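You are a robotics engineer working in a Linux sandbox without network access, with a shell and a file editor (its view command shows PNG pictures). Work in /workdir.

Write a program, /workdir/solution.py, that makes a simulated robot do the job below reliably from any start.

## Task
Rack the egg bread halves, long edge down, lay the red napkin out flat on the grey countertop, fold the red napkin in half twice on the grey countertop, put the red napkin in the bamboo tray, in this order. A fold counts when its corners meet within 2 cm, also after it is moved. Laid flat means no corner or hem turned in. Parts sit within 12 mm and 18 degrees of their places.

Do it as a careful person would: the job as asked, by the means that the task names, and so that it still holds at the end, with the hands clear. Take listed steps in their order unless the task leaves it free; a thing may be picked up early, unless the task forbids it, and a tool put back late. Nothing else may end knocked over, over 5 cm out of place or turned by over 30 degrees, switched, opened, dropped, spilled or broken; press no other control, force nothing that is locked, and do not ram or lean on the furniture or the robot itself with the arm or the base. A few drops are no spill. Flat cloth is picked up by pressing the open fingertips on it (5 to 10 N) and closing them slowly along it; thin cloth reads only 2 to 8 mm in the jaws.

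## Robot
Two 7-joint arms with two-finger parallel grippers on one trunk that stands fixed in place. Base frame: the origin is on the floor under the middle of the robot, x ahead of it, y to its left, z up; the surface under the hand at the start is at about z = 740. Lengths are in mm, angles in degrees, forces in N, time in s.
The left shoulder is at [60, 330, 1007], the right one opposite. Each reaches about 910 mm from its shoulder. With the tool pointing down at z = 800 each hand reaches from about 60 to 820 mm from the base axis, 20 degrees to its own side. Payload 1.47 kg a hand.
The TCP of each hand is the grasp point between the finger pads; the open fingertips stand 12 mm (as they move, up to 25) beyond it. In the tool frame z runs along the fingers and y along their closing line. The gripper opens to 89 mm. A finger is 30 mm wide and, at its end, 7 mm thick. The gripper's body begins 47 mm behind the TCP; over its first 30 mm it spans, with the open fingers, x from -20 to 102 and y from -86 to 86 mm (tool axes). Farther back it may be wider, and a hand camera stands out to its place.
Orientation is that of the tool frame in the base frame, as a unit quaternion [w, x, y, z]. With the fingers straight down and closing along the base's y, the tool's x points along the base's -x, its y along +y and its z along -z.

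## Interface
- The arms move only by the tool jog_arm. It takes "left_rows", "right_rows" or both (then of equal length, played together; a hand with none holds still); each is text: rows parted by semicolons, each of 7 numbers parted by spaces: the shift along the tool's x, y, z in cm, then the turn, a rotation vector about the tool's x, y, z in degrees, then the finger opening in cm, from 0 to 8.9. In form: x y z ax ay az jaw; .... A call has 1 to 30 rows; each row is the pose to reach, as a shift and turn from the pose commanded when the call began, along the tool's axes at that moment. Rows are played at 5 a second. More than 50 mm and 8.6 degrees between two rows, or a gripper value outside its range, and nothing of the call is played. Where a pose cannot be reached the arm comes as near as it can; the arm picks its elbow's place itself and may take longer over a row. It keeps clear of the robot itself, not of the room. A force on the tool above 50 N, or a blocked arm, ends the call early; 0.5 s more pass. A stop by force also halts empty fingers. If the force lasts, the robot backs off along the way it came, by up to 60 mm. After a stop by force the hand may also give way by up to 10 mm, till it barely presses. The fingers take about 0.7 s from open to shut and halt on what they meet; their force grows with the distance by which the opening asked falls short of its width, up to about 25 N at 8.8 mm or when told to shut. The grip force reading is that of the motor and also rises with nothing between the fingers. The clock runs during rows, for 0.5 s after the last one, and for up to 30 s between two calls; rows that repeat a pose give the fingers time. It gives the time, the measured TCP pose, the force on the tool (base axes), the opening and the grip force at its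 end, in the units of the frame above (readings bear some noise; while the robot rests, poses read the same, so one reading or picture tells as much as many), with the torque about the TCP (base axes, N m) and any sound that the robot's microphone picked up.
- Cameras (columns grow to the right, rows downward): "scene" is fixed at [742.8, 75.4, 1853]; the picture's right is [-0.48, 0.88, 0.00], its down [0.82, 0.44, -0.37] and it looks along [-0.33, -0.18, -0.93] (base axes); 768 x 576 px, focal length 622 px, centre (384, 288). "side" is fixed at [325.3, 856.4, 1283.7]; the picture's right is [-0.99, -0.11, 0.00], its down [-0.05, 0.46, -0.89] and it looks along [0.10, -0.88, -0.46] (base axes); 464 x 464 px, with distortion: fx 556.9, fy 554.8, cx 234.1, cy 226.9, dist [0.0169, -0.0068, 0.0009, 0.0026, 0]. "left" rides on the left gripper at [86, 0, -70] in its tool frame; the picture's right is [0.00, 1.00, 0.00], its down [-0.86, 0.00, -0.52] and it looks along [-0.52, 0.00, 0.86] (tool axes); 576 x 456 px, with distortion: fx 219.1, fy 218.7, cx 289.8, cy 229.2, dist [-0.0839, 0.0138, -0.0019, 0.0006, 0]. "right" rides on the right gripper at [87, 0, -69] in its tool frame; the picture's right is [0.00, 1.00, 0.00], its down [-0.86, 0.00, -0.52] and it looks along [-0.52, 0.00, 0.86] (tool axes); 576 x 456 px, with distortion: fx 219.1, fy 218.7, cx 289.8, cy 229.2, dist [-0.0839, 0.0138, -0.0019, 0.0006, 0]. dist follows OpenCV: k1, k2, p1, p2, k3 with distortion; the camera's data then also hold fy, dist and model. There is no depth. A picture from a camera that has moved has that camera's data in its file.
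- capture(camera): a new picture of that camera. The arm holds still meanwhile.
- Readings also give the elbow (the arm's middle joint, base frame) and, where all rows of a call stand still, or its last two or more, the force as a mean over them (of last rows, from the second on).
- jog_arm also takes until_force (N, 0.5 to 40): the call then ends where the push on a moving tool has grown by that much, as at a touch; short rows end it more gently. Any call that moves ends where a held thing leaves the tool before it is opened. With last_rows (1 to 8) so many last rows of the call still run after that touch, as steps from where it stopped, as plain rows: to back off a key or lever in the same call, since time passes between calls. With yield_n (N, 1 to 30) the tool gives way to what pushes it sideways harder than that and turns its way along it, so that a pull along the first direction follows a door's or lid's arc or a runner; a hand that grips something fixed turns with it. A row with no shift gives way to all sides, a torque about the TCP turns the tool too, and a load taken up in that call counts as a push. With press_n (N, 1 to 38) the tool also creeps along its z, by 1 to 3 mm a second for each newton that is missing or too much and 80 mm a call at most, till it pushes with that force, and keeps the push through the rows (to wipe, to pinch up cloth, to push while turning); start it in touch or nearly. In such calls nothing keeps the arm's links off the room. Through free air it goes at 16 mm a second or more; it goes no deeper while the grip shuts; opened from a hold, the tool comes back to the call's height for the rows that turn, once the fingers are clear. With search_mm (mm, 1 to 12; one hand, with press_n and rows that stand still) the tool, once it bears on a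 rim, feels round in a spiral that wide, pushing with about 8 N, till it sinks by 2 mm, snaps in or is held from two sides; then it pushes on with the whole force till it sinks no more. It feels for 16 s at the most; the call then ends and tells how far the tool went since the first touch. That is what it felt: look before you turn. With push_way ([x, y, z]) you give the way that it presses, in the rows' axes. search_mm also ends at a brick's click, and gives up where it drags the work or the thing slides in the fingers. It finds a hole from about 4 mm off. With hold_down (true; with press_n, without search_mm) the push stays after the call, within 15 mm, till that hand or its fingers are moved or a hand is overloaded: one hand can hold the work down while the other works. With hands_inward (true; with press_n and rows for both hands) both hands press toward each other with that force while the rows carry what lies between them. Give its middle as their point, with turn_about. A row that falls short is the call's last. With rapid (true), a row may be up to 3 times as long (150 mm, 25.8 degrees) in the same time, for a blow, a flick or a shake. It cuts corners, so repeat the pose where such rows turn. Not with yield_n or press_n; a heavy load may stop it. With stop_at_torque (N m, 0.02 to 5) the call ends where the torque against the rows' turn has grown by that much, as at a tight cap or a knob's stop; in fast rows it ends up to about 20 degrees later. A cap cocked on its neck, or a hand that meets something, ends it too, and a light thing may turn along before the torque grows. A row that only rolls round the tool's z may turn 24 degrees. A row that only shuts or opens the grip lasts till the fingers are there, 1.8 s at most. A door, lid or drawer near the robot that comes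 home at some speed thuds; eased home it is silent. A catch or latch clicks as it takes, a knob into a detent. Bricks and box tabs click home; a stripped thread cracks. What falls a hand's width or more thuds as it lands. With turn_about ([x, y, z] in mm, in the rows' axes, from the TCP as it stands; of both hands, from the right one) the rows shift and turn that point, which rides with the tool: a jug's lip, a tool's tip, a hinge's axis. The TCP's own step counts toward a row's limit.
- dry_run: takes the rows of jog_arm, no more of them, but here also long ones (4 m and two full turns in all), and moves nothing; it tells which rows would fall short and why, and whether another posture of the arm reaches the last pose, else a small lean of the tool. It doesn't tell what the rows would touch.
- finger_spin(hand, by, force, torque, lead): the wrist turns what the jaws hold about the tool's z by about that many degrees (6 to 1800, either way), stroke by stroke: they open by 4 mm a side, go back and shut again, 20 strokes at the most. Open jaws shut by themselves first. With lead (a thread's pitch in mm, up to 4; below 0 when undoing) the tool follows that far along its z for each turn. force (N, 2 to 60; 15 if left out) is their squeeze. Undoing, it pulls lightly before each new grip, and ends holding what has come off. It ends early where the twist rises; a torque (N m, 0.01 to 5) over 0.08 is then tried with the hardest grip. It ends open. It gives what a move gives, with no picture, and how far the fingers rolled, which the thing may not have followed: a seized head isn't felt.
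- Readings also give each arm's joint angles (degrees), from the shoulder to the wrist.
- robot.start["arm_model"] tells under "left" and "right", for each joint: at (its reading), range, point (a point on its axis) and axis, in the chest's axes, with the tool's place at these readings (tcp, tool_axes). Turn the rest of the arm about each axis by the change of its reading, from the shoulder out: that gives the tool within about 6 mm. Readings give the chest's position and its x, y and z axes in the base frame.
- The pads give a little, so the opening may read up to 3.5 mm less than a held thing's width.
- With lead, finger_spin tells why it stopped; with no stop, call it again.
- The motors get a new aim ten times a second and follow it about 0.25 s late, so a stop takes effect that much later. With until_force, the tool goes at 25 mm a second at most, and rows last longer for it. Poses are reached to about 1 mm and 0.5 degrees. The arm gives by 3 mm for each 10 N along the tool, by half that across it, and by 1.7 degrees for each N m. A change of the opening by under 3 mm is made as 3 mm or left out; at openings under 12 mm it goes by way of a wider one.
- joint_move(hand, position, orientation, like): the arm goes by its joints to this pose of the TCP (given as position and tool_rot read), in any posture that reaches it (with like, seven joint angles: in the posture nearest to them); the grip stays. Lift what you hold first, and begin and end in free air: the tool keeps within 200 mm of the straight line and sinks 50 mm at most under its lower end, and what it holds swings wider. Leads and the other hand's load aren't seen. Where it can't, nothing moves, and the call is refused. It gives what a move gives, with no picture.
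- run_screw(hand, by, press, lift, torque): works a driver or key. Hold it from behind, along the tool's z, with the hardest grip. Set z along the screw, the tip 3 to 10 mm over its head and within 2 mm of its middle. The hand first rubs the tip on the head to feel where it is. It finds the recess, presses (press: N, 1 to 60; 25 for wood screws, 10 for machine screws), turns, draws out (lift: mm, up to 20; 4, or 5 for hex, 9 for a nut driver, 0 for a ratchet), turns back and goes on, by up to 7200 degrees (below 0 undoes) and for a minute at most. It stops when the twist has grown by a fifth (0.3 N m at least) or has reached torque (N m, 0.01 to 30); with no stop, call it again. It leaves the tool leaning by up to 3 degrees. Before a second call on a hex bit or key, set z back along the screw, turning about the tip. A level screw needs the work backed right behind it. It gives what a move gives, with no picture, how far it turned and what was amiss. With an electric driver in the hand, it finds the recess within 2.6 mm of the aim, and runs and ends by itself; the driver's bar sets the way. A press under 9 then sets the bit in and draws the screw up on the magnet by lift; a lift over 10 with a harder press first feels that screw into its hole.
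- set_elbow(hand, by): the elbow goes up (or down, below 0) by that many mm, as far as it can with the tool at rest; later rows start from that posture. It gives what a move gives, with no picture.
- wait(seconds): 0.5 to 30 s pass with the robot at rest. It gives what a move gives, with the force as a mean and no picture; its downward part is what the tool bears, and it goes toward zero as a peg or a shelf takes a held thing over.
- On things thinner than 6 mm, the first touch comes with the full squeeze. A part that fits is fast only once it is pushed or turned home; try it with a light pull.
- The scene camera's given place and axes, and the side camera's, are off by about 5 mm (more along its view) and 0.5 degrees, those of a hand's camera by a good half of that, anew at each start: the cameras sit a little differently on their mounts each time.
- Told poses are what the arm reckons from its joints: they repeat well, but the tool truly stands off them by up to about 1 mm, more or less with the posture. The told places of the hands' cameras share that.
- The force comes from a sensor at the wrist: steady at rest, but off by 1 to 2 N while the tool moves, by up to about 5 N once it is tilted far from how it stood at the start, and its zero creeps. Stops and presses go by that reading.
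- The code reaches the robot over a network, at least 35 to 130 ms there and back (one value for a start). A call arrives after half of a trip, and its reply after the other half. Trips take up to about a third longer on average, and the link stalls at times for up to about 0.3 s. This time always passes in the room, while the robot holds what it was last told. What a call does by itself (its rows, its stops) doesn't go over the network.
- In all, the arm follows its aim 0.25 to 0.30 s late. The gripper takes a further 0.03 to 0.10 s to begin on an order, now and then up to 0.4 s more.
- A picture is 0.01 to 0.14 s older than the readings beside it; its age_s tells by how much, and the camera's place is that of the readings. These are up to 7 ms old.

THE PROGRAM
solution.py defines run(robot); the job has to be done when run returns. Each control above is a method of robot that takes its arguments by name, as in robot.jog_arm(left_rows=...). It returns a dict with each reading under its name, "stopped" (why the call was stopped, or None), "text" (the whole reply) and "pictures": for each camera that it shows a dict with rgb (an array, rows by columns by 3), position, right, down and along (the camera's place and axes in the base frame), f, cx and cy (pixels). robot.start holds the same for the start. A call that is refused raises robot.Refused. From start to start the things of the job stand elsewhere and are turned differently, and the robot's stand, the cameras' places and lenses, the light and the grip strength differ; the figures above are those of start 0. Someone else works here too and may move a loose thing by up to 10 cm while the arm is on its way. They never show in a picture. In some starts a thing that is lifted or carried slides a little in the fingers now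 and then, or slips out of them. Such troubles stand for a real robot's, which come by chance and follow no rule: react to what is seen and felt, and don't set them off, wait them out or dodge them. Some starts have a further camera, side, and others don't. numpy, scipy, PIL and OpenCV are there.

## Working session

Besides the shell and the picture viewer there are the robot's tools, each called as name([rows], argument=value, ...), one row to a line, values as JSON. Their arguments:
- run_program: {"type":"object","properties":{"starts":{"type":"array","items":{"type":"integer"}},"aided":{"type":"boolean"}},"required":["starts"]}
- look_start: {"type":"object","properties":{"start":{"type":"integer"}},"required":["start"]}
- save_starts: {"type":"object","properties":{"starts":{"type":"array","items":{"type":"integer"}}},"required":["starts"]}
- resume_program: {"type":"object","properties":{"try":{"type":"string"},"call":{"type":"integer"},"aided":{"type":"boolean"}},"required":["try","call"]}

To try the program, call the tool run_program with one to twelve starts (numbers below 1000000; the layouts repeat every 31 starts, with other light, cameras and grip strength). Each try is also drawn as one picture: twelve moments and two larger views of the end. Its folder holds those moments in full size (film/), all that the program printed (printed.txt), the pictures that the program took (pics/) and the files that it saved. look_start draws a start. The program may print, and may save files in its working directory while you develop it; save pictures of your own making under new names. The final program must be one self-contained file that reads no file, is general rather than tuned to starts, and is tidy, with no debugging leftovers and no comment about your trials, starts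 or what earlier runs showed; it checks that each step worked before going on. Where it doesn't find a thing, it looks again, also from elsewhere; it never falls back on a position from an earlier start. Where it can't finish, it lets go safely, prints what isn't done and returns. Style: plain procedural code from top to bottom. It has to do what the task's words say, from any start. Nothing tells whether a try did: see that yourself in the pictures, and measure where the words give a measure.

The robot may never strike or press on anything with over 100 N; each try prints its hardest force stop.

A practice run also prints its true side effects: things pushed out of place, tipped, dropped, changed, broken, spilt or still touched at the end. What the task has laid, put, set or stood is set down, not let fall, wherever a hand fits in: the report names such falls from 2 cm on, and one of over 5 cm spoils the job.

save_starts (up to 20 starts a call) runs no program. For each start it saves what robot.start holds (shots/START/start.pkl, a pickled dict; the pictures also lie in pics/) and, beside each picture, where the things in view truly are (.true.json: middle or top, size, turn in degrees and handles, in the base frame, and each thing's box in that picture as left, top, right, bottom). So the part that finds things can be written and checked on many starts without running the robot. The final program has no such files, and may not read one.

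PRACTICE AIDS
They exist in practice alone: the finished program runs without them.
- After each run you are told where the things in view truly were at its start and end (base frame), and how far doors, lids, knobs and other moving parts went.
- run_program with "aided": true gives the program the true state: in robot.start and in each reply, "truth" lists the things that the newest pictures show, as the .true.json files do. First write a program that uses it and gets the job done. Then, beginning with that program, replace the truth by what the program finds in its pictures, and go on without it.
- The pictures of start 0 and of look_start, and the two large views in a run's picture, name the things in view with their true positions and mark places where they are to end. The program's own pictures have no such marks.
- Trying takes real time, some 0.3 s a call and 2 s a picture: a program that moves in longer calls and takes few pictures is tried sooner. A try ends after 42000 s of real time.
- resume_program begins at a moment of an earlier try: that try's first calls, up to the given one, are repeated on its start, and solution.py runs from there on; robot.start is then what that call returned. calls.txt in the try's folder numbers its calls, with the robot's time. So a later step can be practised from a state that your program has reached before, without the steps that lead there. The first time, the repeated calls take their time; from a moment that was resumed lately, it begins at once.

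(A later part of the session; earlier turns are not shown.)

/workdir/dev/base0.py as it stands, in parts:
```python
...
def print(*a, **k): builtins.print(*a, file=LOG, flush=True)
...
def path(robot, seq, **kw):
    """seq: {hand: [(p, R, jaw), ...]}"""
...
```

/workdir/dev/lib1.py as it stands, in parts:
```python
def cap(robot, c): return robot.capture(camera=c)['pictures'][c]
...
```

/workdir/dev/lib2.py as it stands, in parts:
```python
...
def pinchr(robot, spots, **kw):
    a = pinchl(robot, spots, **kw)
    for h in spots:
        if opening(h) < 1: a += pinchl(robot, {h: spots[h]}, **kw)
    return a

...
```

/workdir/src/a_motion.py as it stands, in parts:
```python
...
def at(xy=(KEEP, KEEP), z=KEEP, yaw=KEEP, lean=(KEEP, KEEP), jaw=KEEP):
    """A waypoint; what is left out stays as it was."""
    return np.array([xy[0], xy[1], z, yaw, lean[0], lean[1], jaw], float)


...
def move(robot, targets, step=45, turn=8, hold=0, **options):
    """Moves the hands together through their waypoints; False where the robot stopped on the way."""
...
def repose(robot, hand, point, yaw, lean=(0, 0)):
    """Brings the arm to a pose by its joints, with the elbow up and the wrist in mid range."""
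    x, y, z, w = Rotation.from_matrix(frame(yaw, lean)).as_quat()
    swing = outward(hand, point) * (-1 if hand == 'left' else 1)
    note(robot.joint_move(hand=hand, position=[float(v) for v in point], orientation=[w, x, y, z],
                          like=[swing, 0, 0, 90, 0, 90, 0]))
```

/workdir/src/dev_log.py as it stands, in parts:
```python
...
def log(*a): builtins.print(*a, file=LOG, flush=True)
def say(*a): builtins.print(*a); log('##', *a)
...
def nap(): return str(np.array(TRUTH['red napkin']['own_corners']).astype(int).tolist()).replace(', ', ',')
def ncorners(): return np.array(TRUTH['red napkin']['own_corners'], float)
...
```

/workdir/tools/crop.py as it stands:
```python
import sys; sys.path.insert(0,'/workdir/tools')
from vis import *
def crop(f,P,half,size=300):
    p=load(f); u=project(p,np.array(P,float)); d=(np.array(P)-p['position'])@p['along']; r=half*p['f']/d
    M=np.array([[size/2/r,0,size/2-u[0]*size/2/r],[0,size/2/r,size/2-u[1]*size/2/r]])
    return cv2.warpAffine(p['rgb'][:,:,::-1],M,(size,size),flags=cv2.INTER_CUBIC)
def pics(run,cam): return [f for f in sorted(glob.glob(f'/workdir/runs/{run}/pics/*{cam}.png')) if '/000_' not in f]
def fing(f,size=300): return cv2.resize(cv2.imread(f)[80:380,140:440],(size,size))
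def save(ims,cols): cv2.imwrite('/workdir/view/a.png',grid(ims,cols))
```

run_program(starts=[0,31,62,93,124,155,186,217,248,279,310,341], aided=true)

```text
start 0: the program ran to its end; ended at 141 s after 73 calls; force stops 0; side effects: none; picture: runs/021_start0/film.png
truly, at the start (base frame, mm): toast rack middle [685.0, -398.0, 761.0], turned -78.0 degrees; egg bread half middle [324.0, -199.0, 748.0], turned 51.0 degrees; egg bread half middle [438.0, -300.0, 748.0], turned 13.0 degrees; egg bread half middle [690.0, -153.0, 748.0], turned -110.0 degrees; egg bread half middle [582.0, -242.0, 748.0], turned -88.0 degrees; red napkin middle [486.0, -54.0, 755.0], its own corners [[443.0, -83.0, 741.0], [381.0, -41.0, 755.0], [501.0, 114.0, 741.0], [588.0, -142.0, 741.0]], 37% lying open; grey countertop top [548.0, 153.0, 740.0], turned 90.0 degrees; napkin tray top [336.0, -463.0, 745.0], turned -91.0 degrees; bamboo tray middle [336.0, -463.0, 755.0], turned -91.0 degrees
truly, at the end (base frame, mm): toast rack middle [685.0, -398.0, 761.0], turned -78.0 degrees; egg bread half middle [319.0, -210.0, 748.0], turned 52.0 degrees; egg bread half middle [438.0, -300.0, 748.0], turned 13.0 degrees; egg bread half middle [690.0, -153.0, 748.0], turned -110.0 degrees; egg bread half middle [582.0, -242.0, 748.0], turned -88.0 degrees; red napkin middle [386.0, -80.0, 747.0], its own corners [[466.0, 0.0, 756.0], [443.0, 17.0, 741.0], [443.0, 5.0, 743.0], [451.0, -1.0, 741.0]], 24% lying open; grey countertop top [548.0, 153.0, 740.0], turned 90.0 degrees; napkin tray top [336.0, -463.0, 745.0], turned -91.0 degrees; bamboo tray middle [336.0, -463.0, 755.0], turned -91.0 degrees
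fold1 [[559,-66,741],[559,266,741],[560,265,741],[560,-62,744]]
FOLD2 0 [5.2, 2.8, 24.9] [[514,-15,741],[527,217,741],[525,208,742],[515,-13,744]][[486,193,764],[460,215,756],[458,231,773],[481,189,774]] spread 32 [[505,75,757],[486,95,741],[481,86,742],[491,73,741]]
MOVED 0 [6.4] [[504,76,757],[483,92,741],[483,79,744],[491,73,741]][[480,9,754],[455,28,741],[454,15,743],[463,7,741]] spread 32 [[466,0,756],[443,17,741],[443,5,743],[451,-1,741]] 786.0

start 31: the program ran to its end; ended at 125 s after 73 calls; force stops 0; side effects: none; picture: runs/021_start31/film.png
truly, at the start (base frame, mm): toast rack middle [685.0, -398.0, 761.0], turned -78.0 degrees; egg bread half middle [324.0, -199.0, 748.0], turned 51.0 degrees; egg bread half middle [438.0, -300.0, 748.0], turned 13.0 degrees; egg bread half middle [690.0, -153.0, 748.0], turned -110.0 degrees; egg bread half middle [582.0, -242.0, 748.0], turned -88.0 degrees; red napkin middle [486.0, -54.0, 755.0], its own corners [[443.0, -83.0, 741.0], [381.0, -41.0, 755.0], [501.0, 114.0, 741.0], [588.0, -142.0, 741.0]], 37% lying open; grey countertop top [548.0, 153.0, 740.0], turned 90.0 degrees; napkin tray top [336.0, -463.0, 745.0], turned -91.0 degrees; bamboo tray middle [336.0, -463.0, 755.0], turned -91.0 degrees
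truly, at the end (base frame, mm): toast rack middle [685.0, -398.0, 761.0], turned -78.0 degrees; egg bread half middle [324.0, -199.0, 748.0], turned 51.0 degrees; egg bread half middle [438.0, -300.0, 748.0], turned 13.0 degrees; egg bread half middle [690.0, -153.0, 748.0], turned -110.0 degrees; egg bread half middle [582.0, -242.0, 748.0], turned -88.0 degrees; red napkin middle [385.0, -70.0, 748.0], its own corners [[449.0, 30.0, 741.0], [452.0, 33.0, 741.0], [438.0, 12.0, 744.0], [433.0, 8.0, 740.0]], 25% lying open; grey countertop top [548.0, 153.0, 740.0], turned 90.0 degrees; napkin tray top [336.0, -463.0, 745.0], turned -91.0 degrees; bamboo tray middle [336.0, -463.0, 755.0], turned -91.0 degrees
fold1 [[559,-70,741],[559,263,741],[558,265,741],[560,-65,744]]
FOLD2 1 [1.5, 2.4, 22.0] [[501,-46,741],[525,236,741],[520,218,742],[508,-25,746]][[483,216,741],[491,216,741],[469,222,763],[471,203,763]] spread 39 [[494,110,741],[499,116,741],[476,94,743],[474,86,740]]
MOVED 1 [13.2] [[492,109,741],[496,113,741],[481,92,743],[474,87,740]][[464,46,741],[468,49,742],[453,30,743],[446,25,740]] spread 31 [[449,30,741],[452,33,741],[438,12,744],[433,8,740]] 783.0

start 62: the program ran to its end; ended at 127 s after 72 calls; force stops 0; side effects: none; picture: runs/021_start62/film.png
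truly, at the start (base frame, mm): toast rack middle [685.0, -398.0, 761.0], turned -78.0 degrees; egg bread half middle [324.0, -199.0, 748.0], turned 51.0 degrees; egg bread half middle [438.0, -300.0, 748.0], turned 13.0 degrees; egg bread half middle [690.0, -153.0, 748.0], turned -110.0 degrees; egg bread half middle [582.0, -242.0, 748.0], turned -88.0 degrees; red napkin middle [486.0, -54.0, 755.0], its own corners [[443.0, -83.0, 741.0], [381.0, -41.0, 755.0], [501.0, 114.0, 741.0], [588.0, -142.0, 741.0]], 37% lying open; grey countertop top [548.0, 153.0, 740.0], turned 90.0 degrees; napkin tray top [336.0, -463.0, 745.0], turned -91.0 degrees; bamboo tray middle [336.0, -463.0, 755.0], turned -91.0 degrees
truly, at the end (base frame, mm): toast rack middle [685.0, -398.0, 761.0], turned -78.0 degrees; egg bread half middle [324.0, -199.0, 748.0], turned 51.0 degrees; egg bread half middle [438.0, -300.0, 748.0], turned 13.0 degrees; egg bread half middle [690.0, -153.0, 748.0], turned -110.0 degrees; egg bread half middle [582.0, -242.0, 748.0], turned -88.0 degrees; red napkin middle [439.0, -105.0, 747.0], its own corners [[468.0, 8.0, 744.0], [495.0, -11.0, 741.0], [493.0, -35.0, 748.0], [483.0, -20.0, 741.0]], 24% lying open; grey countertop top [548.0, 153.0, 740.0], turned 90.0 degrees; napkin tray top [336.0, -463.0, 745.0], turned -91.0 degrees; bamboo tray middle [336.0, -463.0, 755.0], turned -91.0 degrees
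fold1 [[561,-67,741],[560,264,741],[558,265,743],[561,-64,744]]
FOLD2 2 [4.3, 2.9, 26.8] [[523,-12,741],[532,201,741],[528,192,746],[525,1,745]][[482,201,760],[508,205,785],[489,228,795],[494,190,785]] spread 33 [[487,87,743],[512,65,741],[493,63,748],[497,59,741]]
MOVED 2 [1.9] [[476,87,743],[505,70,741],[499,54,747],[492,61,741]][[477,23,744],[503,3,741],[496,-18,743],[491,-5,741]] spread 50 [[468,8,744],[495,-11,741],[493,-35,748],[483,-20,741]] 771.0

start 93: the program ran to its end; ended at 129 s after 74 calls; force stops 0; side effects: none; picture: runs/021_start93/film.png
truly, at the start (base frame, mm): toast rack middle [686.0, -397.0, 761.0], turned -78.0 degrees; egg bread half middle [324.0, -199.0, 748.0], turned 51.0 degrees; egg bread half middle [438.0, -300.0, 748.0], turned 13.0 degrees; egg bread half middle [690.0, -152.0, 748.0], turned -110.0 degrees; egg bread half middle [582.0, -242.0, 748.0], turned -88.0 degrees; red napkin middle [486.0, -53.0, 755.0], its own corners [[443.0, -82.0, 741.0], [381.0, -41.0, 755.0], [501.0, 114.0, 741.0], [589.0, -141.0, 741.0]], 37% lying open; grey countertop top [548.0, 153.0, 740.0], turned 90.0 degrees; napkin tray top [336.0, -463.0, 745.0], turned -91.0 degrees; bamboo tray middle [336.0, -463.0, 755.0], turned -91.0 degrees
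truly, at the end (base frame, mm): toast rack middle [686.0, -397.0, 761.0], turned -78.0 degrees; egg bread half middle [324.0, -199.0, 748.0], turned 51.0 degrees; egg bread half middle [438.0, -300.0, 748.0], turned 13.0 degrees; egg bread half middle [690.0, -152.0, 748.0], turned -110.0 degrees; egg bread half middle [582.0, -242.0, 748.0], turned -88.0 degrees; red napkin middle [433.0, -108.0, 749.0], its own corners [[478.0, -5.0, 741.0], [496.0, -18.0, 741.0], [507.0, -36.0, 741.0], [481.0, -37.0, 740.0]], 22% lying open; grey countertop top [548.0, 153.0, 740.0], turned 90.0 degrees; napkin tray top [336.0, -463.0, 745.0], turned -91.0 degrees; bamboo tray middle [336.0, -463.0, 755.0], turned -91.0 degrees
fold1 [[559,-71,741],[558,262,741],[560,265,741],[560,-65,744]]
FOLD2 3 [3.1, 4.1, 3.3] [[526,-4,741],[533,190,741],[533,187,742],[527,6,744]][[489,199,777],[504,219,794],[494,218,798],[487,192,793]] spread 38 [[497,76,741],[511,64,741],[503,64,743],[495,38,740]]
MOVED 3 [2.4] [[487,72,742],[506,54,742],[516,35,747],[487,38,741]][[473,7,742],[493,-10,741],[504,-31,741],[476,-27,740]] spread 42 [[478,-5,741],[496,-18,741],[507,-36,741],[481,-37,740]] 780.0

start 124: the program ran to its end; ended at 129 s after 73 calls; force stops 0; side effects: none; picture: runs/021_start124/film.png
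truly, at the start (base frame, mm): toast rack middle [685.0, -398.0, 761.0], turned -78.0 degrees; egg bread half middle [324.0, -199.0, 748.0], turned 51.0 degrees; egg bread half middle [438.0, -300.0, 748.0], turned 13.0 degrees; egg bread half middle [690.0, -153.0, 748.0], turned -110.0 degrees; egg bread half middle [582.0, -242.0, 748.0], turned -88.0 degrees; red napkin middle [486.0, -54.0, 755.0], its own corners [[443.0, -83.0, 741.0], [381.0, -41.0, 755.0], [501.0, 114.0, 741.0], [588.0, -142.0, 741.0]], 37% lying open; grey countertop top [548.0, 153.0, 740.0], turned 90.0 degrees; napkin tray top [336.0, -463.0, 745.0], turned -91.0 degrees; bamboo tray middle [336.0, -463.0, 755.0], turned -91.0 degrees
truly, at the end (base frame, mm): toast rack middle [685.0, -398.0, 761.0], turned -78.0 degrees; egg bread half middle [324.0, -199.0, 748.0], turned 51.0 degrees; egg bread half middle [438.0, -300.0, 748.0], turned 13.0 degrees; egg bread half middle [690.0, -153.0, 748.0], turned -110.0 degrees; egg bread half middle [582.0, -242.0, 748.0], turned -88.0 degrees; red napkin middle [439.0, -83.0, 745.0], its own corners [[509.0, 10.0, 741.0], [515.0, 0.0, 744.0], [494.0, -5.0, 746.0], [509.0, -7.0, 741.0]], 25% lying open; grey countertop top [548.0, 153.0, 740.0], turned 90.0 degrees; napkin tray top [336.0, -463.0, 745.0], turned -91.0 degrees; bamboo tray middle [336.0, -463.0, 755.0], turned -91.0 degrees
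fold1 [[559,-72,741],[559,259,741],[559,264,741],[559,-68,744]]
FOLD2 4 [4.1, 3.2, 3.3] [[527,-18,741],[531,203,741],[521,198,743],[528,-7,745]][[497,214,770],[508,216,785],[479,230,787],[502,199,787]] spread 25 [[502,83,742],[510,72,744],[485,74,747],[502,66,741]]
MOVED 4 [2.0, 2.0] [[507,84,741],[514,74,744],[490,76,747],[507,67,741]][[511,12,741],[517,1,743],[496,2,743],[510,-5,741]] spread 22 [[509,10,741],[515,0,744],[494,-5,746],[509,-7,741]] 765.0

start 155: the program ran to its end; ended at 117 s after 71 calls; force stops 0; side effects: none; picture: runs/021_start155/film.png
truly, at the start (base frame, mm): toast rack middle [686.0, -397.0, 761.0], turned -78.0 degrees; egg bread half middle [324.0, -199.0, 748.0], turned 51.0 degrees; egg bread half middle [438.0, -300.0, 748.0], turned 13.0 degrees; egg bread half middle [690.0, -152.0, 748.0], turned -110.0 degrees; egg bread half middle [582.0, -242.0, 748.0], turned -88.0 degrees; red napkin middle [486.0, -53.0, 755.0], its own corners [[443.0, -82.0, 741.0], [381.0, -41.0, 755.0], [501.0, 114.0, 741.0], [589.0, -141.0, 741.0]], 37% lying open; grey countertop top [548.0, 153.0, 740.0], turned 90.0 degrees; napkin tray top [336.0, -463.0, 745.0], turned -91.0 degrees; bamboo tray middle [336.0, -463.0, 755.0], turned -91.0 degrees
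truly, at the end (base frame, mm): toast rack middle [686.0, -397.0, 761.0], turned -78.0 degrees; egg bread half middle [323.0, -201.0, 748.0], turned 50.0 degrees; egg bread half middle [438.0, -300.0, 748.0], turned 13.0 degrees; egg bread half middle [690.0, -152.0, 748.0], turned -110.0 degrees; egg bread half middle [582.0, -242.0, 748.0], turned -88.0 degrees; red napkin middle [387.0, -80.0, 745.0], its own corners [[436.0, 28.0, 742.0], [476.0, -8.0, 741.0], [466.0, -2.0, 743.0], [447.0, -3.0, 741.0]], 27% lying open; grey countertop top [548.0, 153.0, 740.0], turned 90.0 degrees; napkin tray top [336.0, -463.0, 745.0], turned -91.0 degrees; bamboo tray middle [336.0, -463.0, 755.0], turned -91.0 degrees
fold1 [[559,-73,741],[559,259,741],[557,265,741],[560,-67,745]]
FOLD2 5 [3.2, 2.7, 28.5] [[518,-31,741],[535,201,741],[530,199,742],[520,-19,744]][[456,203,755],[501,231,785],[487,224,783],[475,205,777]] spread 54 [[469,93,742],[515,65,741],[502,69,744],[481,62,741]]
MOVED 5 [3.2, 2.7] [[465,95,742],[513,70,741],[501,74,744],[479,66,741]][[440,35,742],[484,2,741],[473,7,745],[451,4,741]] spread 54 [[436,28,742],[476,-8,741],[466,-2,743],[447,-3,741]] 776.0

start 186: the program ran to its end; ended at 132 s after 72 calls; force stops 0; side effects: none; picture: runs/021_start186/film.png
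truly, at the start (base frame, mm): toast rack middle [686.0, -397.0, 761.0], turned -78.0 degrees; egg bread half middle [324.0, -199.0, 748.0], turned 51.0 degrees; egg bread half middle [438.0, -300.0, 748.0], turned 13.0 degrees; egg bread half middle [690.0, -152.0, 748.0], turned -110.0 degrees; egg bread half middle [582.0, -242.0, 748.0], turned -88.0 degrees; red napkin middle [486.0, -53.0, 755.0], its own corners [[443.0, -82.0, 741.0], [381.0, -41.0, 755.0], [501.0, 114.0, 741.0], [589.0, -141.0, 741.0]], 37% lying open; grey countertop top [548.0, 153.0, 740.0], turned 90.0 degrees; napkin tray top [336.0, -463.0, 745.0], turned -91.0 degrees; bamboo tray middle [336.0, -463.0, 755.0], turned -91.0 degrees
truly, at the end (base frame, mm): toast rack middle [686.0, -397.0, 761.0], turned -78.0 degrees; egg bread half middle [324.0, -199.0, 748.0], turned 51.0 degrees; egg bread half middle [438.0, -300.0, 748.0], turned 13.0 degrees; egg bread half middle [690.0, -152.0, 748.0], turned -110.0 degrees; egg bread half middle [582.0, -242.0, 748.0], turned -88.0 degrees; red napkin middle [384.0, -42.0, 750.0], its own corners [[437.0, 54.0, 741.0], [445.0, 32.0, 740.0], [458.0, 37.0, 742.0], [437.0, 29.0, 741.0]], 24% lying open; grey countertop top [548.0, 153.0, 740.0], turned 90.0 degrees; napkin tray top [336.0, -463.0, 745.0], turned -91.0 degrees; bamboo tray middle [336.0, -463.0, 755.0], turned -91.0 degrees
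fold1 [[557,-60,741],[560,271,741],[560,271,742],[557,-55,744]]
FOLD2 6 [11.5, 9.3, 21.2] [[529,-52,741],[534,262,741],[535,252,745],[530,-29,743]][[476,173,741],[492,181,741],[502,185,763],[481,177,768]] spread 39 [[508,116,741],[517,94,741],[538,92,744],[501,86,740]]
MOVED 0 [3.1] [[500,111,741],[508,88,740],[524,92,741],[499,85,741]][[435,64,741],[447,42,740],[457,48,742],[441,40,741]] spread 27 [[437,54,741],[445,32,740],[458,37,742],[437,29,741]] 784.0

start 217: the program ran to its end; ended at 130 s after 72 calls; force stops 0; side effects: none; picture: runs/021_start217/film.png
truly, at the start (base frame, mm): toast rack middle [685.0, -398.0, 761.0], turned -78.0 degrees; egg bread half middle [324.0, -199.0, 748.0], turned 51.0 degrees; egg bread half middle [438.0, -300.0, 748.0], turned 13.0 degrees; egg bread half middle [690.0, -153.0, 748.0], turned -110.0 degrees; egg bread half middle [582.0, -242.0, 748.0], turned -88.0 degrees; red napkin middle [486.0, -54.0, 755.0], its own corners [[443.0, -83.0, 741.0], [381.0, -41.0, 755.0], [501.0, 114.0, 741.0], [588.0, -142.0, 741.0]], 37% lying open; grey countertop top [548.0, 153.0, 740.0], turned 90.0 degrees; napkin tray top [336.0, -463.0, 745.0], turned -91.0 degrees; bamboo tray middle [336.0, -463.0, 755.0], turned -91.0 degrees
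truly, at the end (base frame, mm): toast rack middle [685.0, -398.0, 761.0], turned -78.0 degrees; egg bread half middle [324.0, -199.0, 748.0], turned 51.0 degrees; egg bread half middle [438.0, -300.0, 748.0], turned 13.0 degrees; egg bread half middle [690.0, -153.0, 748.0], turned -110.0 degrees; egg bread half middle [582.0, -242.0, 748.0], turned -88.0 degrees; red napkin middle [376.0, -68.0, 748.0], its own corners [[427.0, 38.0, 743.0], [462.0, 9.0, 741.0], [449.0, 8.0, 751.0], [441.0, 10.0, 741.0]], 24% lying open; grey countertop top [548.0, 153.0, 740.0], turned 90.0 degrees; napkin tray top [336.0, -463.0, 745.0], turned -91.0 degrees; bamboo tray middle [336.0, -463.0, 755.0], turned -91.0 degrees
fold1 [[555,-70,741],[561,263,741],[561,266,747],[560,-64,745]]
FOLD2 7 [3.6, 2.9, 26.9] [[515,-49,741],[537,225,741],[536,214,752],[518,-28,742]][[485,196,748],[516,219,775],[501,234,784],[497,192,773]] spread 40 [[487,105,742],[519,81,741],[505,78,753],[499,74,741]]
MOVED 1 [3.6] [[484,100,742],[518,70,741],[505,71,746],[498,71,741]][[438,45,742],[471,14,741],[461,14,748],[449,16,741]] spread 45 [[427,38,743],[462,9,741],[449,8,751],[441,10,741]] 783.0

start 248: the program ran to its end; ended at 134 s after 71 calls; force stops 0; side effects: none; picture: runs/021_start248/film.png
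truly, at the start (base frame, mm): toast rack middle [685.0, -398.0, 761.0], turned -78.0 degrees; egg bread half middle [324.0, -199.0, 748.0], turned 51.0 degrees; egg bread half middle [438.0, -300.0, 748.0], turned 13.0 degrees; egg bread half middle [690.0, -153.0, 748.0], turned -110.0 degrees; egg bread half middle [582.0, -242.0, 748.0], turned -88.0 degrees; red napkin middle [486.0, -54.0, 755.0], its own corners [[443.0, -83.0, 741.0], [381.0, -41.0, 755.0], [501.0, 114.0, 741.0], [588.0, -142.0, 741.0]], 37% lying open; grey countertop top [548.0, 153.0, 740.0], turned 90.0 degrees; napkin tray top [336.0, -463.0, 745.0], turned -91.0 degrees; bamboo tray middle [336.0, -463.0, 755.0], turned -91.0 degrees
truly, at the end (base frame, mm): toast rack middle [685.0, -398.0, 761.0], turned -78.0 degrees; egg bread half middle [324.0, -199.0, 748.0], turned 51.0 degrees; egg bread half middle [438.0, -300.0, 748.0], turned 13.0 degrees; egg bread half middle [690.0, -153.0, 748.0], turned -110.0 degrees; egg bread half middle [582.0, -242.0, 748.0], turned -88.0 degrees; red napkin middle [442.0, -89.0, 743.0], its own corners [[521.0, -9.0, 741.0], [528.0, -7.0, 742.0], [528.0, -18.0, 743.0], [524.0, -33.0, 741.0]], 27% lying open; grey countertop top [548.0, 153.0, 740.0], turned 90.0 degrees; napkin tray top [336.0, -463.0, 745.0], turned -91.0 degrees; bamboo tray middle [336.0, -463.0, 755.0], turned -91.0 degrees
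fold1 [[555,-72,741],[560,260,741],[561,263,741],[557,-67,744]]
FOLD2 8 [3.6, 3.1, 22.9] [[529,-28,741],[536,219,741],[532,210,742],[532,-21,745]][[496,204,769],[506,204,769],[499,221,777],[505,193,786]] spread 28 [[508,84,741],[514,88,741],[509,79,743],[513,60,741]]
MOVED 2 [2.0] [[511,80,741],[517,82,741],[515,74,743],[515,56,741]][[520,5,741],[527,6,741],[521,-9,744],[521,-19,741]] spread 26 [[521,-9,741],[528,-7,742],[528,-18,743],[524,-33,741]] 761.0

start 279: the program ran to its end; ended at 134 s after 73 calls; force stops 0; side effects: none; picture: runs/021_start279/film.png
truly, at the start (base frame, mm): toast rack middle [686.0, -397.0, 761.0], turned -78.0 degrees; egg bread half middle [324.0, -199.0, 748.0], turned 51.0 degrees; egg bread half middle [438.0, -300.0, 748.0], turned 13.0 degrees; egg bread half middle [690.0, -152.0, 748.0], turned -110.0 degrees; egg bread half middle [582.0, -242.0, 748.0], turned -88.0 degrees; red napkin middle [486.0, -53.0, 755.0], its own corners [[443.0, -82.0, 741.0], [381.0, -41.0, 755.0], [501.0, 114.0, 741.0], [589.0, -141.0, 741.0]], 37% lying open; grey countertop top [548.0, 153.0, 740.0], turned 90.0 degrees; napkin tray top [336.0, -463.0, 745.0], turned -91.0 degrees; bamboo tray middle [336.0, -463.0, 755.0], turned -91.0 degrees
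truly, at the end (base frame, mm): toast rack middle [686.0, -397.0, 761.0], turned -78.0 degrees; egg bread half middle [324.0, -199.0, 748.0], turned 51.0 degrees; egg bread half middle [438.0, -300.0, 748.0], turned 13.0 degrees; egg bread half middle [690.0, -152.0, 748.0], turned -110.0 degrees; egg bread half middle [582.0, -242.0, 748.0], turned -88.0 degrees; red napkin middle [445.0, -95.0, 747.0], its own corners [[508.0, 7.0, 742.0], [521.0, -19.0, 742.0], [507.0, -21.0, 744.0], [516.0, -22.0, 741.0]], 24% lying open; grey countertop top [548.0, 153.0, 740.0], turned 90.0 degrees; napkin tray top [336.0, -463.0, 745.0], turned -91.0 degrees; bamboo tray middle [336.0, -463.0, 755.0], turned -91.0 degrees
fold1 [[558,-76,741],[560,256,741],[558,263,741],[560,-71,744]]
FOLD2 9 [4.0, 2.8, 23.2] [[531,-36,741],[542,213,741],[535,211,742],[535,-27,745]][[500,196,765],[520,184,791],[507,215,786],[509,182,787]] spread 30 [[515,88,742],[535,67,741],[515,74,743],[522,59,741]]
MOVED 3 [2.4] [[515,86,742],[532,59,741],[517,57,744],[521,57,741]][[513,14,742],[523,-17,742],[506,-21,744],[518,-16,741]] spread 30 [[508,7,742],[521,-19,742],[507,-21,744],[516,-22,741]] 773.0

start 310: the program ran to its end; ended at 123 s after 73 calls; force stops 0; side effects: none; picture: runs/021_start310/film.png
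truly, at the start (base frame, mm): toast rack middle [685.0, -398.0, 761.0], turned -78.0 degrees; egg bread half middle [324.0, -199.0, 748.0], turned 51.0 degrees; egg bread half middle [438.0, -300.0, 748.0], turned 13.0 degrees; egg bread half middle [690.0, -153.0, 748.0], turned -110.0 degrees; egg bread half middle [582.0, -242.0, 748.0], turned -88.0 degrees; red napkin middle [486.0, -54.0, 755.0], its own corners [[443.0, -83.0, 741.0], [381.0, -41.0, 755.0], [501.0, 114.0, 741.0], [588.0, -142.0, 741.0]], 37% lying open; grey countertop top [548.0, 153.0, 740.0], turned 90.0 degrees; napkin tray top [336.0, -463.0, 745.0], turned -91.0 degrees; bamboo tray middle [336.0, -463.0, 755.0], turned -91.0 degrees
truly, at the end (base frame, mm): toast rack middle [685.0, -398.0, 761.0], turned -78.0 degrees; egg bread half middle [324.0, -199.0, 748.0], turned 51.0 degrees; egg bread half middle [438.0, -300.0, 748.0], turned 13.0 degrees; egg bread half middle [690.0, -153.0, 748.0], turned -110.0 degrees; egg bread half middle [582.0, -242.0, 748.0], turned -88.0 degrees; red napkin middle [438.0, -78.0, 746.0], its own corners [[504.0, 18.0, 741.0], [508.0, 17.0, 742.0], [493.0, 3.0, 745.0], [507.0, -6.0, 741.0]], 25% lying open; grey countertop top [548.0, 153.0, 740.0], turned 90.0 degrees; napkin tray top [336.0, -463.0, 745.0], turned -91.0 degrees; bamboo tray middle [336.0, -463.0, 755.0], turned -91.0 degrees
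fold1 [[560,-69,741],[559,263,741],[558,266,741],[560,-68,744]]
FOLD2 10 [3.6, 2.9, 27.9] [[525,-19,741],[526,215,741],[515,206,742],[528,-9,744]][[497,219,767],[503,224,771],[481,224,778],[508,205,787]] spread 25 [[503,89,741],[506,88,742],[487,80,747],[506,65,741]]
MOVED 4 [2.0, 2.0] [[506,95,741],[509,93,742],[491,85,745],[508,70,741]][[508,23,741],[511,22,742],[494,14,743],[509,-1,741]] spread 24 [[504,18,741],[508,17,742],[493,3,745],[507,-6,741]] 773.0

start 341: the program ran to its end; ended at 120 s after 72 calls; force stops 0; side effects: none; picture: runs/021_start341/film.png
truly, at the start (base frame, mm): toast rack middle [685.0, -398.0, 761.0], turned -78.0 degrees; egg bread half middle [324.0, -199.0, 748.0], turned 51.0 degrees; egg bread half middle [438.0, -300.0, 748.0], turned 13.0 degrees; egg bread half middle [690.0, -153.0, 748.0], turned -110.0 degrees; egg bread half middle [582.0, -242.0, 748.0], turned -88.0 degrees; red napkin middle [486.0, -54.0, 755.0], its own corners [[443.0, -83.0, 741.0], [381.0, -41.0, 755.0], [501.0, 114.0, 741.0], [588.0, -142.0, 741.0]], 37% lying open; grey countertop top [548.0, 153.0, 740.0], turned 90.0 degrees; napkin tray top [336.0, -463.0, 745.0], turned -91.0 degrees; bamboo tray middle [336.0, -463.0, 755.0], turned -91.0 degrees
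truly, at the end (base frame, mm): toast rack middle [685.0, -398.0, 761.0], turned -78.0 degrees; egg bread half middle [324.0, -199.0, 748.0], turned 51.0 degrees; egg bread half middle [438.0, -300.0, 748.0], turned 13.0 degrees; egg bread half middle [690.0, -153.0, 748.0], turned -110.0 degrees; egg bread half middle [582.0, -242.0, 748.0], turned -88.0 degrees; red napkin middle [382.0, -72.0, 745.0], its own corners [[450.0, 24.0, 742.0], [461.0, 10.0, 743.0], [439.0, 10.0, 743.0], [460.0, -3.0, 741.0]], 25% lying open; grey countertop top [548.0, 153.0, 740.0], turned 90.0 degrees; napkin tray top [336.0, -463.0, 745.0], turned -91.0 degrees; bamboo tray middle [336.0, -463.0, 755.0], turned -91.0 degrees
fold1 [[558,-73,741],[559,259,741],[556,261,744],[559,-68,744]]
FOLD2 11 [4.0, 2.9, 25.7] [[533,-29,741],[529,211,741],[518,202,742],[535,-15,743]][[497,211,763],[516,230,784],[484,225,782],[507,193,787]] spread 35 [[503,92,742],[518,78,743],[483,77,745],[513,64,741]]
MOVED 5 [2.1, 2.1] [[506,81,742],[519,66,743],[492,66,743],[514,52,741]][[460,35,742],[471,20,743],[444,20,743],[469,7,741]] spread 29 [[450,24,742],[461,10,743],[439,10,743],[460,-3,741]] 775.0
```

```bash
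cd /workdir; cat > /tmp/an.py <<'E'
import re,sys,glob,numpy as np,ast
for run in sys.argv[1:]:
  for k in range(12):
    try: L=open(f'runs/{run}_start{31*k}/log.txt').read().split('\n')
    except: continue
    i=[n for n,l in enumerate(L) if l.startswith('## fold1')]
    if not i: continue
    C0=np.array(ast.literal_eval(L[i[0]][L[i[0]].index('[['):]))
    y0=C0[:,1].mean(); xb=C0[:,0].mean()
    S=[]; pin=''
    for l in L[i[0]:]:
        if 'pinchl' in l and 'press' in l and '|l' in l: pin=re.search(r'\|l \[(\d+),(-?\d+).*(j\S+)',l); pin=f"dy{int(pin[2])-y0:+.0f} {pin[3]}"
        if 'nap [[' in l:
            C=np.array(ast.literal_eval(l[l.index('[['):l.index(']]')+2]))
            if not S or np.abs(C-S[-1]).max()>2: S.append(C)
        if l.startswith('## FOLD2'): fin=l[l.index('spread'):][:9]; break
    f=lambda C:' '.join(f"{C[j,0]-C0[j,0]:+4d},{abs(C[j,1]-C0[j,1]):3d}" for j in (0,3,1,2))
    print(run,k,pin,'| lift',f(S[0]),'| clamp',f(S[1]),'|',fin)
E
python3 /tmp/an.py 019 020 021
```

```text
019 0 dy-1 j2.8/25.0 | lift  -18,  8  -18,  8  -17, 12  -18, 14 | clamp   +1, 40   +0, 44   -8, 29   -8, 33 | spread 33
019 1 dy-0 j4.5/5.4 | lift  -20,  7  -19,  7  -16, 11  -18, 14 | clamp   -4, 36   -4, 40   -7, 27   -4, 39 | spread 19
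019 2 dy-2 j5.3/3.0 | lift   -2, 27   +0, 32  -11, 20   -2, 38 | clamp   -3,133   -4,146   -5,133   +0,152 | spread 38
019 3 dy-2 j1.9/27.5 | lift  -32,  6  -33,  9  -26, 12  -27, 13 | clamp  -28, 17  -22, 32  -21, 20  -18, 34 | spread 37
019 4 dy+0 j4.3/5.9 | lift   -7, 20   -3, 35  -11, 20   -7, 27 | clamp   +0,119   +2,131   -5,117   -2,124 | spread 28
019 5 dy-1 j4.3/3.9 | lift  -17,  5  -16,  4  -15,  9  -17, 12 | clamp   -1, 36   -2, 36   -4, 28   -2, 38 | spread 16
019 6  | lift  -36,  7  -36,  9  -22,  4  -23,  7 | clamp  -38, 24  -41, 33  -13, 28  -15, 37 | spread 19
019 7  | lift  -30, 10  -30, 10  -25, 11  -29, 14 | clamp  -17, 28  -15, 42  -21, 25  -26, 32 | spread 33
019 8  | lift  -26,  2  -24,  2  -22,  1  -25,  3 | clamp  -43, 12  -42, 12  -32, 13  -37, 21 | spread 94
019 9  | lift  -43, 30  -42, 31  -26, 21  -27, 28 | clamp  -83,259  -81,244  -58, 61  -57, 63 | spread 29
019 10 dy+133 j0.0/22.6 | lift  -13,  9  -13,  9   -8,  7   -9,  8 | clamp  -13,  9  -13,  7   -7,  8   -7,  8 | spread 33Traceback (most recent call last):
  File "/tmp/an.py", line 18, in <module>
    print(run,k,pin,'| lift',f(S[0]),'| clamp',f(S[1]),'|',fin)
                                                 ~^^^
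IndexError: list index out of range
```

```bash
cd /workdir; sed -i 's/    print(run,k,pin/    if len(S)>1: print(run,k,pin/' /tmp/an.py; python3 /tmp/an.py 020 021
```

```text
020 1 dy-1 j2.1/21.9 | lift  -27,  2  -27,  3  -30,  3  -32,  4 | clamp  -29, 13  -28, 25  -28, 10  -23, 29 | spread 29
020 2 dy-0 j1.9/27.0 | lift  -37, 14  -37, 15  -33, 13  -34, 14 | clamp  -36, 24  -36, 24  -36, 20  -38, 22 | spread 40
020 3 dy-0 j3.6/6.4 | lift  -26, 20  -24, 21  -25, 27  -26, 28 | clamp  -27, 60  -26, 62  -30, 51  -30, 62 | spread 24
020 4 dy-2 j4.3/4.9 | lift  -27, 24  -27, 24  -28, 33  -28, 35 | clamp  -27, 47  -27, 47  -26, 49  -25, 54 | spread 11
020 5 dy-2 j2.7/27.4 | lift  -19,  9  -19,  9  -21, 14  -23, 16 | clamp  -20, 13  -20, 13  -22, 14  -24, 17 | spread 13
020 6 dy+0 j6.8/4.5 | lift  -38, 13  -37, 13  -30, 20  -31, 24 | clamp  -39, 15  -37, 18  -33, 23  -37, 30 | spread 26
020 7 dy-2 j8.4/25.2 | lift  -19,  2  -21, 12  -21,  6  -23, 18 | clamp  -19,  2  -21, 15  -21,  6  -24, 20 | spread 37
020 8 dy-0 j2.8/22.9 | lift  -30, 12  -30, 13  -22, 20  -24, 21 | clamp  -30, 15  -30, 16  -23, 21  -24, 23 | spread 13
020 9 dy-130 j2.0/27.5 | lift   +0, 15   +2, 21  -14, 27  -14, 29 | clamp -144, 64   +2,144  -13, 29  -13, 31 | spread 21
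021 0 dy+0 j5.2/4.5 | lift  -43, 12  -41, 13  -27, 28  -29, 31 | clamp  -48, 16  -46, 17  -28, 29  -30, 32 | spread 32
021 1 dy-0 j2.1/22.4 | lift  -58,  9  -56, 10  -29, 14  -30, 21 | clamp  -58,  9  -56, 14  -29, 14  -31, 23 | spread 39
021 2 dy+0 j6.7/2.7 | lift  -42, 27  -42, 28  -38, 25  -40, 30 | clamp  -42, 27  -42, 30  -40, 31  -44, 37 | spread 33
021 3 dy-1 j3.1/27.5 | lift  -49, 25  -48, 25  -41, 26  -43, 29 | clamp  -50, 27  -49, 28  -39, 36  -42, 40 | spread 38
021 4 dy-2 j4.1/28.0 | lift  -41, 18  -39, 18  -37, 21  -39, 26 | clamp  -41, 19  -38, 24  -40, 26  -43, 32 | spread 25
021 5 dy+0 j5.9/5.2 | lift  -48, 13  -46, 14  -35, 23  -36, 26 | clamp  -48, 15  -46, 16  -36, 25  -37, 29 | spread 54
021 6 dy-1 j11.5/22.0 | lift  -29,  1  -28,  1  -17,  3  -19,  5 | clamp  -28,  8  -27, 26  -26,  9  -25, 19 | spread 39
021 7 dy-1 j3.6/26.9 | lift  -43,  2  -41,  2  -30, 11  -30, 14 | clamp  -43,  3  -41,  5  -32, 13  -33, 20 | spread 40
021 8 dy-1 j3.9/22.9 | lift  -31,  9  -30, 13  -33, 12  -35, 15 | clamp  -35, 14  -33, 20  -35, 15  -37, 19 | spread 28
021 9 dy-1 j4.0/28.3 | lift  -37,  8  -36,  8  -31, 11  -32, 15 | clamp  -38,  9  -36, 11  -32, 14  -36, 21 | spread 30
021 10 dy-2 j3.6/28.3 | lift  -42, 17  -42, 19  -41, 18  -43, 22 | clamp  -43, 19  -41, 26  -43, 22  -46, 27 | spread 25
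021 11 dy-1 j6.1/4.2 | lift  -41, 17  -40, 19  -39, 19  -40, 23 | clamp  -41, 17  -40, 21  -41, 21  -43, 25 | spread 35
```

```bash
cd /workdir; grep -n "fold1 \[" -B4 -A3 runs/021_start248/log.txt | cut -c1-150; sed -n 28,36p runs/021_start248/calls.txt | cut -c1-100
cat > dev/e15.py <<'E'
def main(robot):
    R = 'right'; L = 'left'; Z = np.zeros(2)
    cap(robot, R); C = ncorners(); y0 = C[:, 1].mean(); xb = C[:, 0].mean(); x0 = xb - 164
    say('fold1', nap())
    repose(robot, L, [x0 - 20, y0 + 60, 900], -150)
    move(robot, {R: at((xb + 60, y0), 880, 0, (8, 0)), L: at((x0, y0), 850, -180, (0, 0))})
    a = pinchr(robot, {L: (np.array([x0 + 17, y0]), -180, 50, Z)}); say(a)
    x = x0 + 17
    for dx, z, lean in [(0, 800, 15), (-40, 800, 15), (-40, 815, 20), (-40, 835, 20), (-20, 860, 20)]:
        x += dx
        move(robot, {L: at((x, y0), z, lean=(-lean, 0)), R: at((x + 190, y0), 830, 0, (15, 0))}, step=12, hold=1)
        cap(robot, 'side'); cap(robot, R); say(x, z, nap(), TRUTH['red napkin']['top_z'])
E
cat src/a_motion.py src/dev_log.py dev/lib1.py dev/lib2.py dev/e15.py > solution.py
```

```text
27-27 415s t=56.8 lay2 jog  |l [400,243,774] y90 l-25,0 F[0.0,-0.4,0.2] j17.9/0.0 q7=164 |r [399,-42,774] y-90 l-25,0 F[-0.3,-0.2,-0.1] j17.9/0.1 q7=1
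28-28 443s t=59.8 lay2 jog  |l [370,243,820] y90 l-25,-0 F[-0.1,-0.5,0.2] j17.9/0.1 q7=22 |r [370,-43,820] y-90 l-25,-0 F[-0.3,0.0,0.1] j17.9/0.1 q7=1
29-29 454s t=63.6 main jog  |l [420,301,899] y90 l-0,-0 F[0.0,-0.2,0.1] j17.9/0.0 q7=-39 |r [470,100,900] y0 l-0,0 F[-0.2,0.1,0.0] j84.0/0.0 q7=35
30-30 456s t=None cap cap camera=right nap [[555,-72,741],[560,260,741],[561,263,741],[557,-67,744]] 0.52
31:## fold1 [[555,-72,741],[560,260,741],[561,263,741],[557,-67,744]]
32-31 468s t=70.0 repose joi hand=left |l [375,156,900] y-150 l0,-0 F[-0.2,-0.1,0.3] j17.9/0.1 q7=-78
33-32 476s t=72.2 main jog  |l [394,96,850] y-180 l-0,-0 F[0.0,-0.1,0.1] j17.9/0.1 q7=-100 |r [589,98,851] y0 l8,0 F[-0.2,0.0,0.0] j84.0/0.0 q7=29
34-33 479s t=73.2 pinchl jog  |l [408,96,779] y180 l0,0 F[-0.3,-0.1,0.1] j84.0/0.0 q7=-98
28 59.8 s jog_arm
29 63.6 s jog_arm
30 63.8 s capture
31 70.0 s joint_move
32 72.2 s jog_arm
33 73.2 s jog_arm
34 74.1 s jog_arm
35 75.3 s jog_arm
36 79.2 s jog_arm
```

resume_program(try="021_start248", call=30, aided=true)

```text
start 248: the program ran to its end; ended at 91 s after 24 calls; force stops 0; side effects: napkin is still touched; picture: runs/022_start248/film.png
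truly, at the start (base frame, mm): toast rack middle [685.0, -398.0, 761.0], turned -78.0 degrees; egg bread half middle [324.0, -199.0, 748.0], turned 51.0 degrees; egg bread half middle [438.0, -300.0, 748.0], turned 13.0 degrees; egg bread half middle [690.0, -153.0, 748.0], turned -110.0 degrees; egg bread half middle [582.0, -242.0, 748.0], turned -88.0 degrees; red napkin middle [486.0, -54.0, 755.0], its own corners [[443.0, -83.0, 741.0], [381.0, -41.0, 755.0], [501.0, 114.0, 741.0], [588.0, -142.0, 741.0]], 37% lying open; grey countertop top [548.0, 153.0, 740.0], turned 90.0 degrees; napkin tray top [336.0, -463.0, 745.0], turned -91.0 degrees; bamboo tray middle [336.0, -463.0, 755.0], turned -91.0 degrees
truly, at the end (base frame, mm): toast rack middle [685.0, -398.0, 761.0], turned -78.0 degrees; egg bread half middle [324.0, -199.0, 748.0], turned 51.0 degrees; egg bread half middle [438.0, -300.0, 748.0], turned 13.0 degrees; egg bread half middle [690.0, -153.0, 748.0], turned -110.0 degrees; egg bread half middle [582.0, -242.0, 748.0], turned -88.0 degrees; red napkin middle [337.0, 96.0, 778.0], its own corners [[411.0, 8.0, 741.0], [428.0, 135.0, 741.0], [428.0, 136.0, 743.0], [413.0, 13.0, 744.0]], 24% lying open; grey countertop top [548.0, 153.0, 740.0], turned 90.0 degrees; napkin tray top [336.0, -463.0, 745.0], turned -91.0 degrees
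fold1 [[555,-72,741],[560,260,741],[561,263,741],[557,-67,744]]
[3.1]
411.25 800 [[519,-72,741],[543,255,741],[542,256,741],[522,-67,745]] 770.0
371.25 800 [[505,-48,741],[532,222,741],[531,223,741],[507,-43,744]] 802.0
331.25 815 [[484,-20,741],[505,186,741],[505,187,741],[485,-15,744]] 820.0
291.25 835 [[443,-4,741],[463,157,741],[463,158,742],[444,1,745]] 839.0
271.25 860 [[411,8,741],[428,135,741],[428,136,743],[413,13,744]] 863.0
```

```bash
cd /workdir; python3 - <<'E'
import sys; sys.path.insert(0,'tools')
from crop import *
ims=[]
r='022_start248'
S=pics(r,'side'); R=pics(r,'right'); print(len(S),len(R))
f=lambda p: cv2.resize(cv2.imread(p)[100:400,140:440],(300,300))
ims+=[crop(s,(480-30*i,100,780),140,300) for i,s in enumerate(S[-5:])]+[f(p) for p in R[-5:]]
save(ims,5)
E
grep -E "main|pinchl" runs/022_start248/log.txt | cut -c1-170
```

```text
5 7
3 490s t=72.4 main jog  |l [394,96,850] y180 l-0,-0 F[-0.2,-0.3,-0.1] j17.9/0.0 q7=-100 |r [599,96,882] y0 l7,-0 F[-0.1,0.0,0.1] j84.0/0.0 q7=33
4 495s t=73.4 pinchl jog  |l [411,96,788] y180 l0,0 F[-0.2,-0.2,0.1] j50.4/0.2 q7=-99
5 501s t=74.3 pinchl jog  |l [412,96,767] y-180 l-0,0 F[-0.2,-0.5,0.3] j50.4/0.1 q7=-98
6 525s t=76.3 pinchl jog press_n=7 |l [413,95,764] y180 l-0,0 F[-0.8,0.7,9.9] j49.3/2.3 q7=-98
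7 560s t=78.9 pinchl jog press_n=7 |l [413,95,766] y179 l-0,0 F[-0.3,0.8,8.2] j5.3/4.1 q7=-99
8 578s t=80.6 pinchl jog  |l [411,96,767] y179 l-0,0 F[0.2,-0.3,1.1] j5.3/2.6 q7=-99
10 600s t=82.9 main jog  |l [411,97,773] y179 l-3,-0 F[-0.1,-0.3,0.3] j3.1/20.8 q7=-97 |r [598,96,878] y0 l8,-0 F[-0.4,0.0,-0.1] j84.0/0.2 q7=32
13 624s t=85.2 main jog  |l [372,96,800] y179 l-15,0 F[0.0,-0.3,0.0] j3.1/20.4 q7=-83 |r [561,96,830] y0 l15,0 F[-0.1,0.5,0.5] j84.0/0.0 q7=28
16 643s t=87.3 main jog  |l [331,95,815] y179 l-20,-0 F[-0.1,-0.1,0.2] j3.1/21.0 q7=-75 |r [522,96,830] y0 l15,0 F[-0.4,0.2,-0.2] j84.0/0.0 q7=26
19 664s t=89.2 main jog  |l [291,96,835] y179 l-20,-0 F[0.0,-0.2,0.2] j3.1/20.9 q7=-72 |r [481,97,830] y-0 l15,-0 F[-0.2,0.5,0.2] j84.0/0.1 q7=26
22 683s t=90.9 main jog  |l [271,96,860] y179 l-20,-0 F[-0.1,-0.3,0.1] j3.1/20.3 q7=-73 |r [461,96,831] y-0 l15,0 F[-0.3,0.3,0.2] j84.0/0.1 q7=27
```

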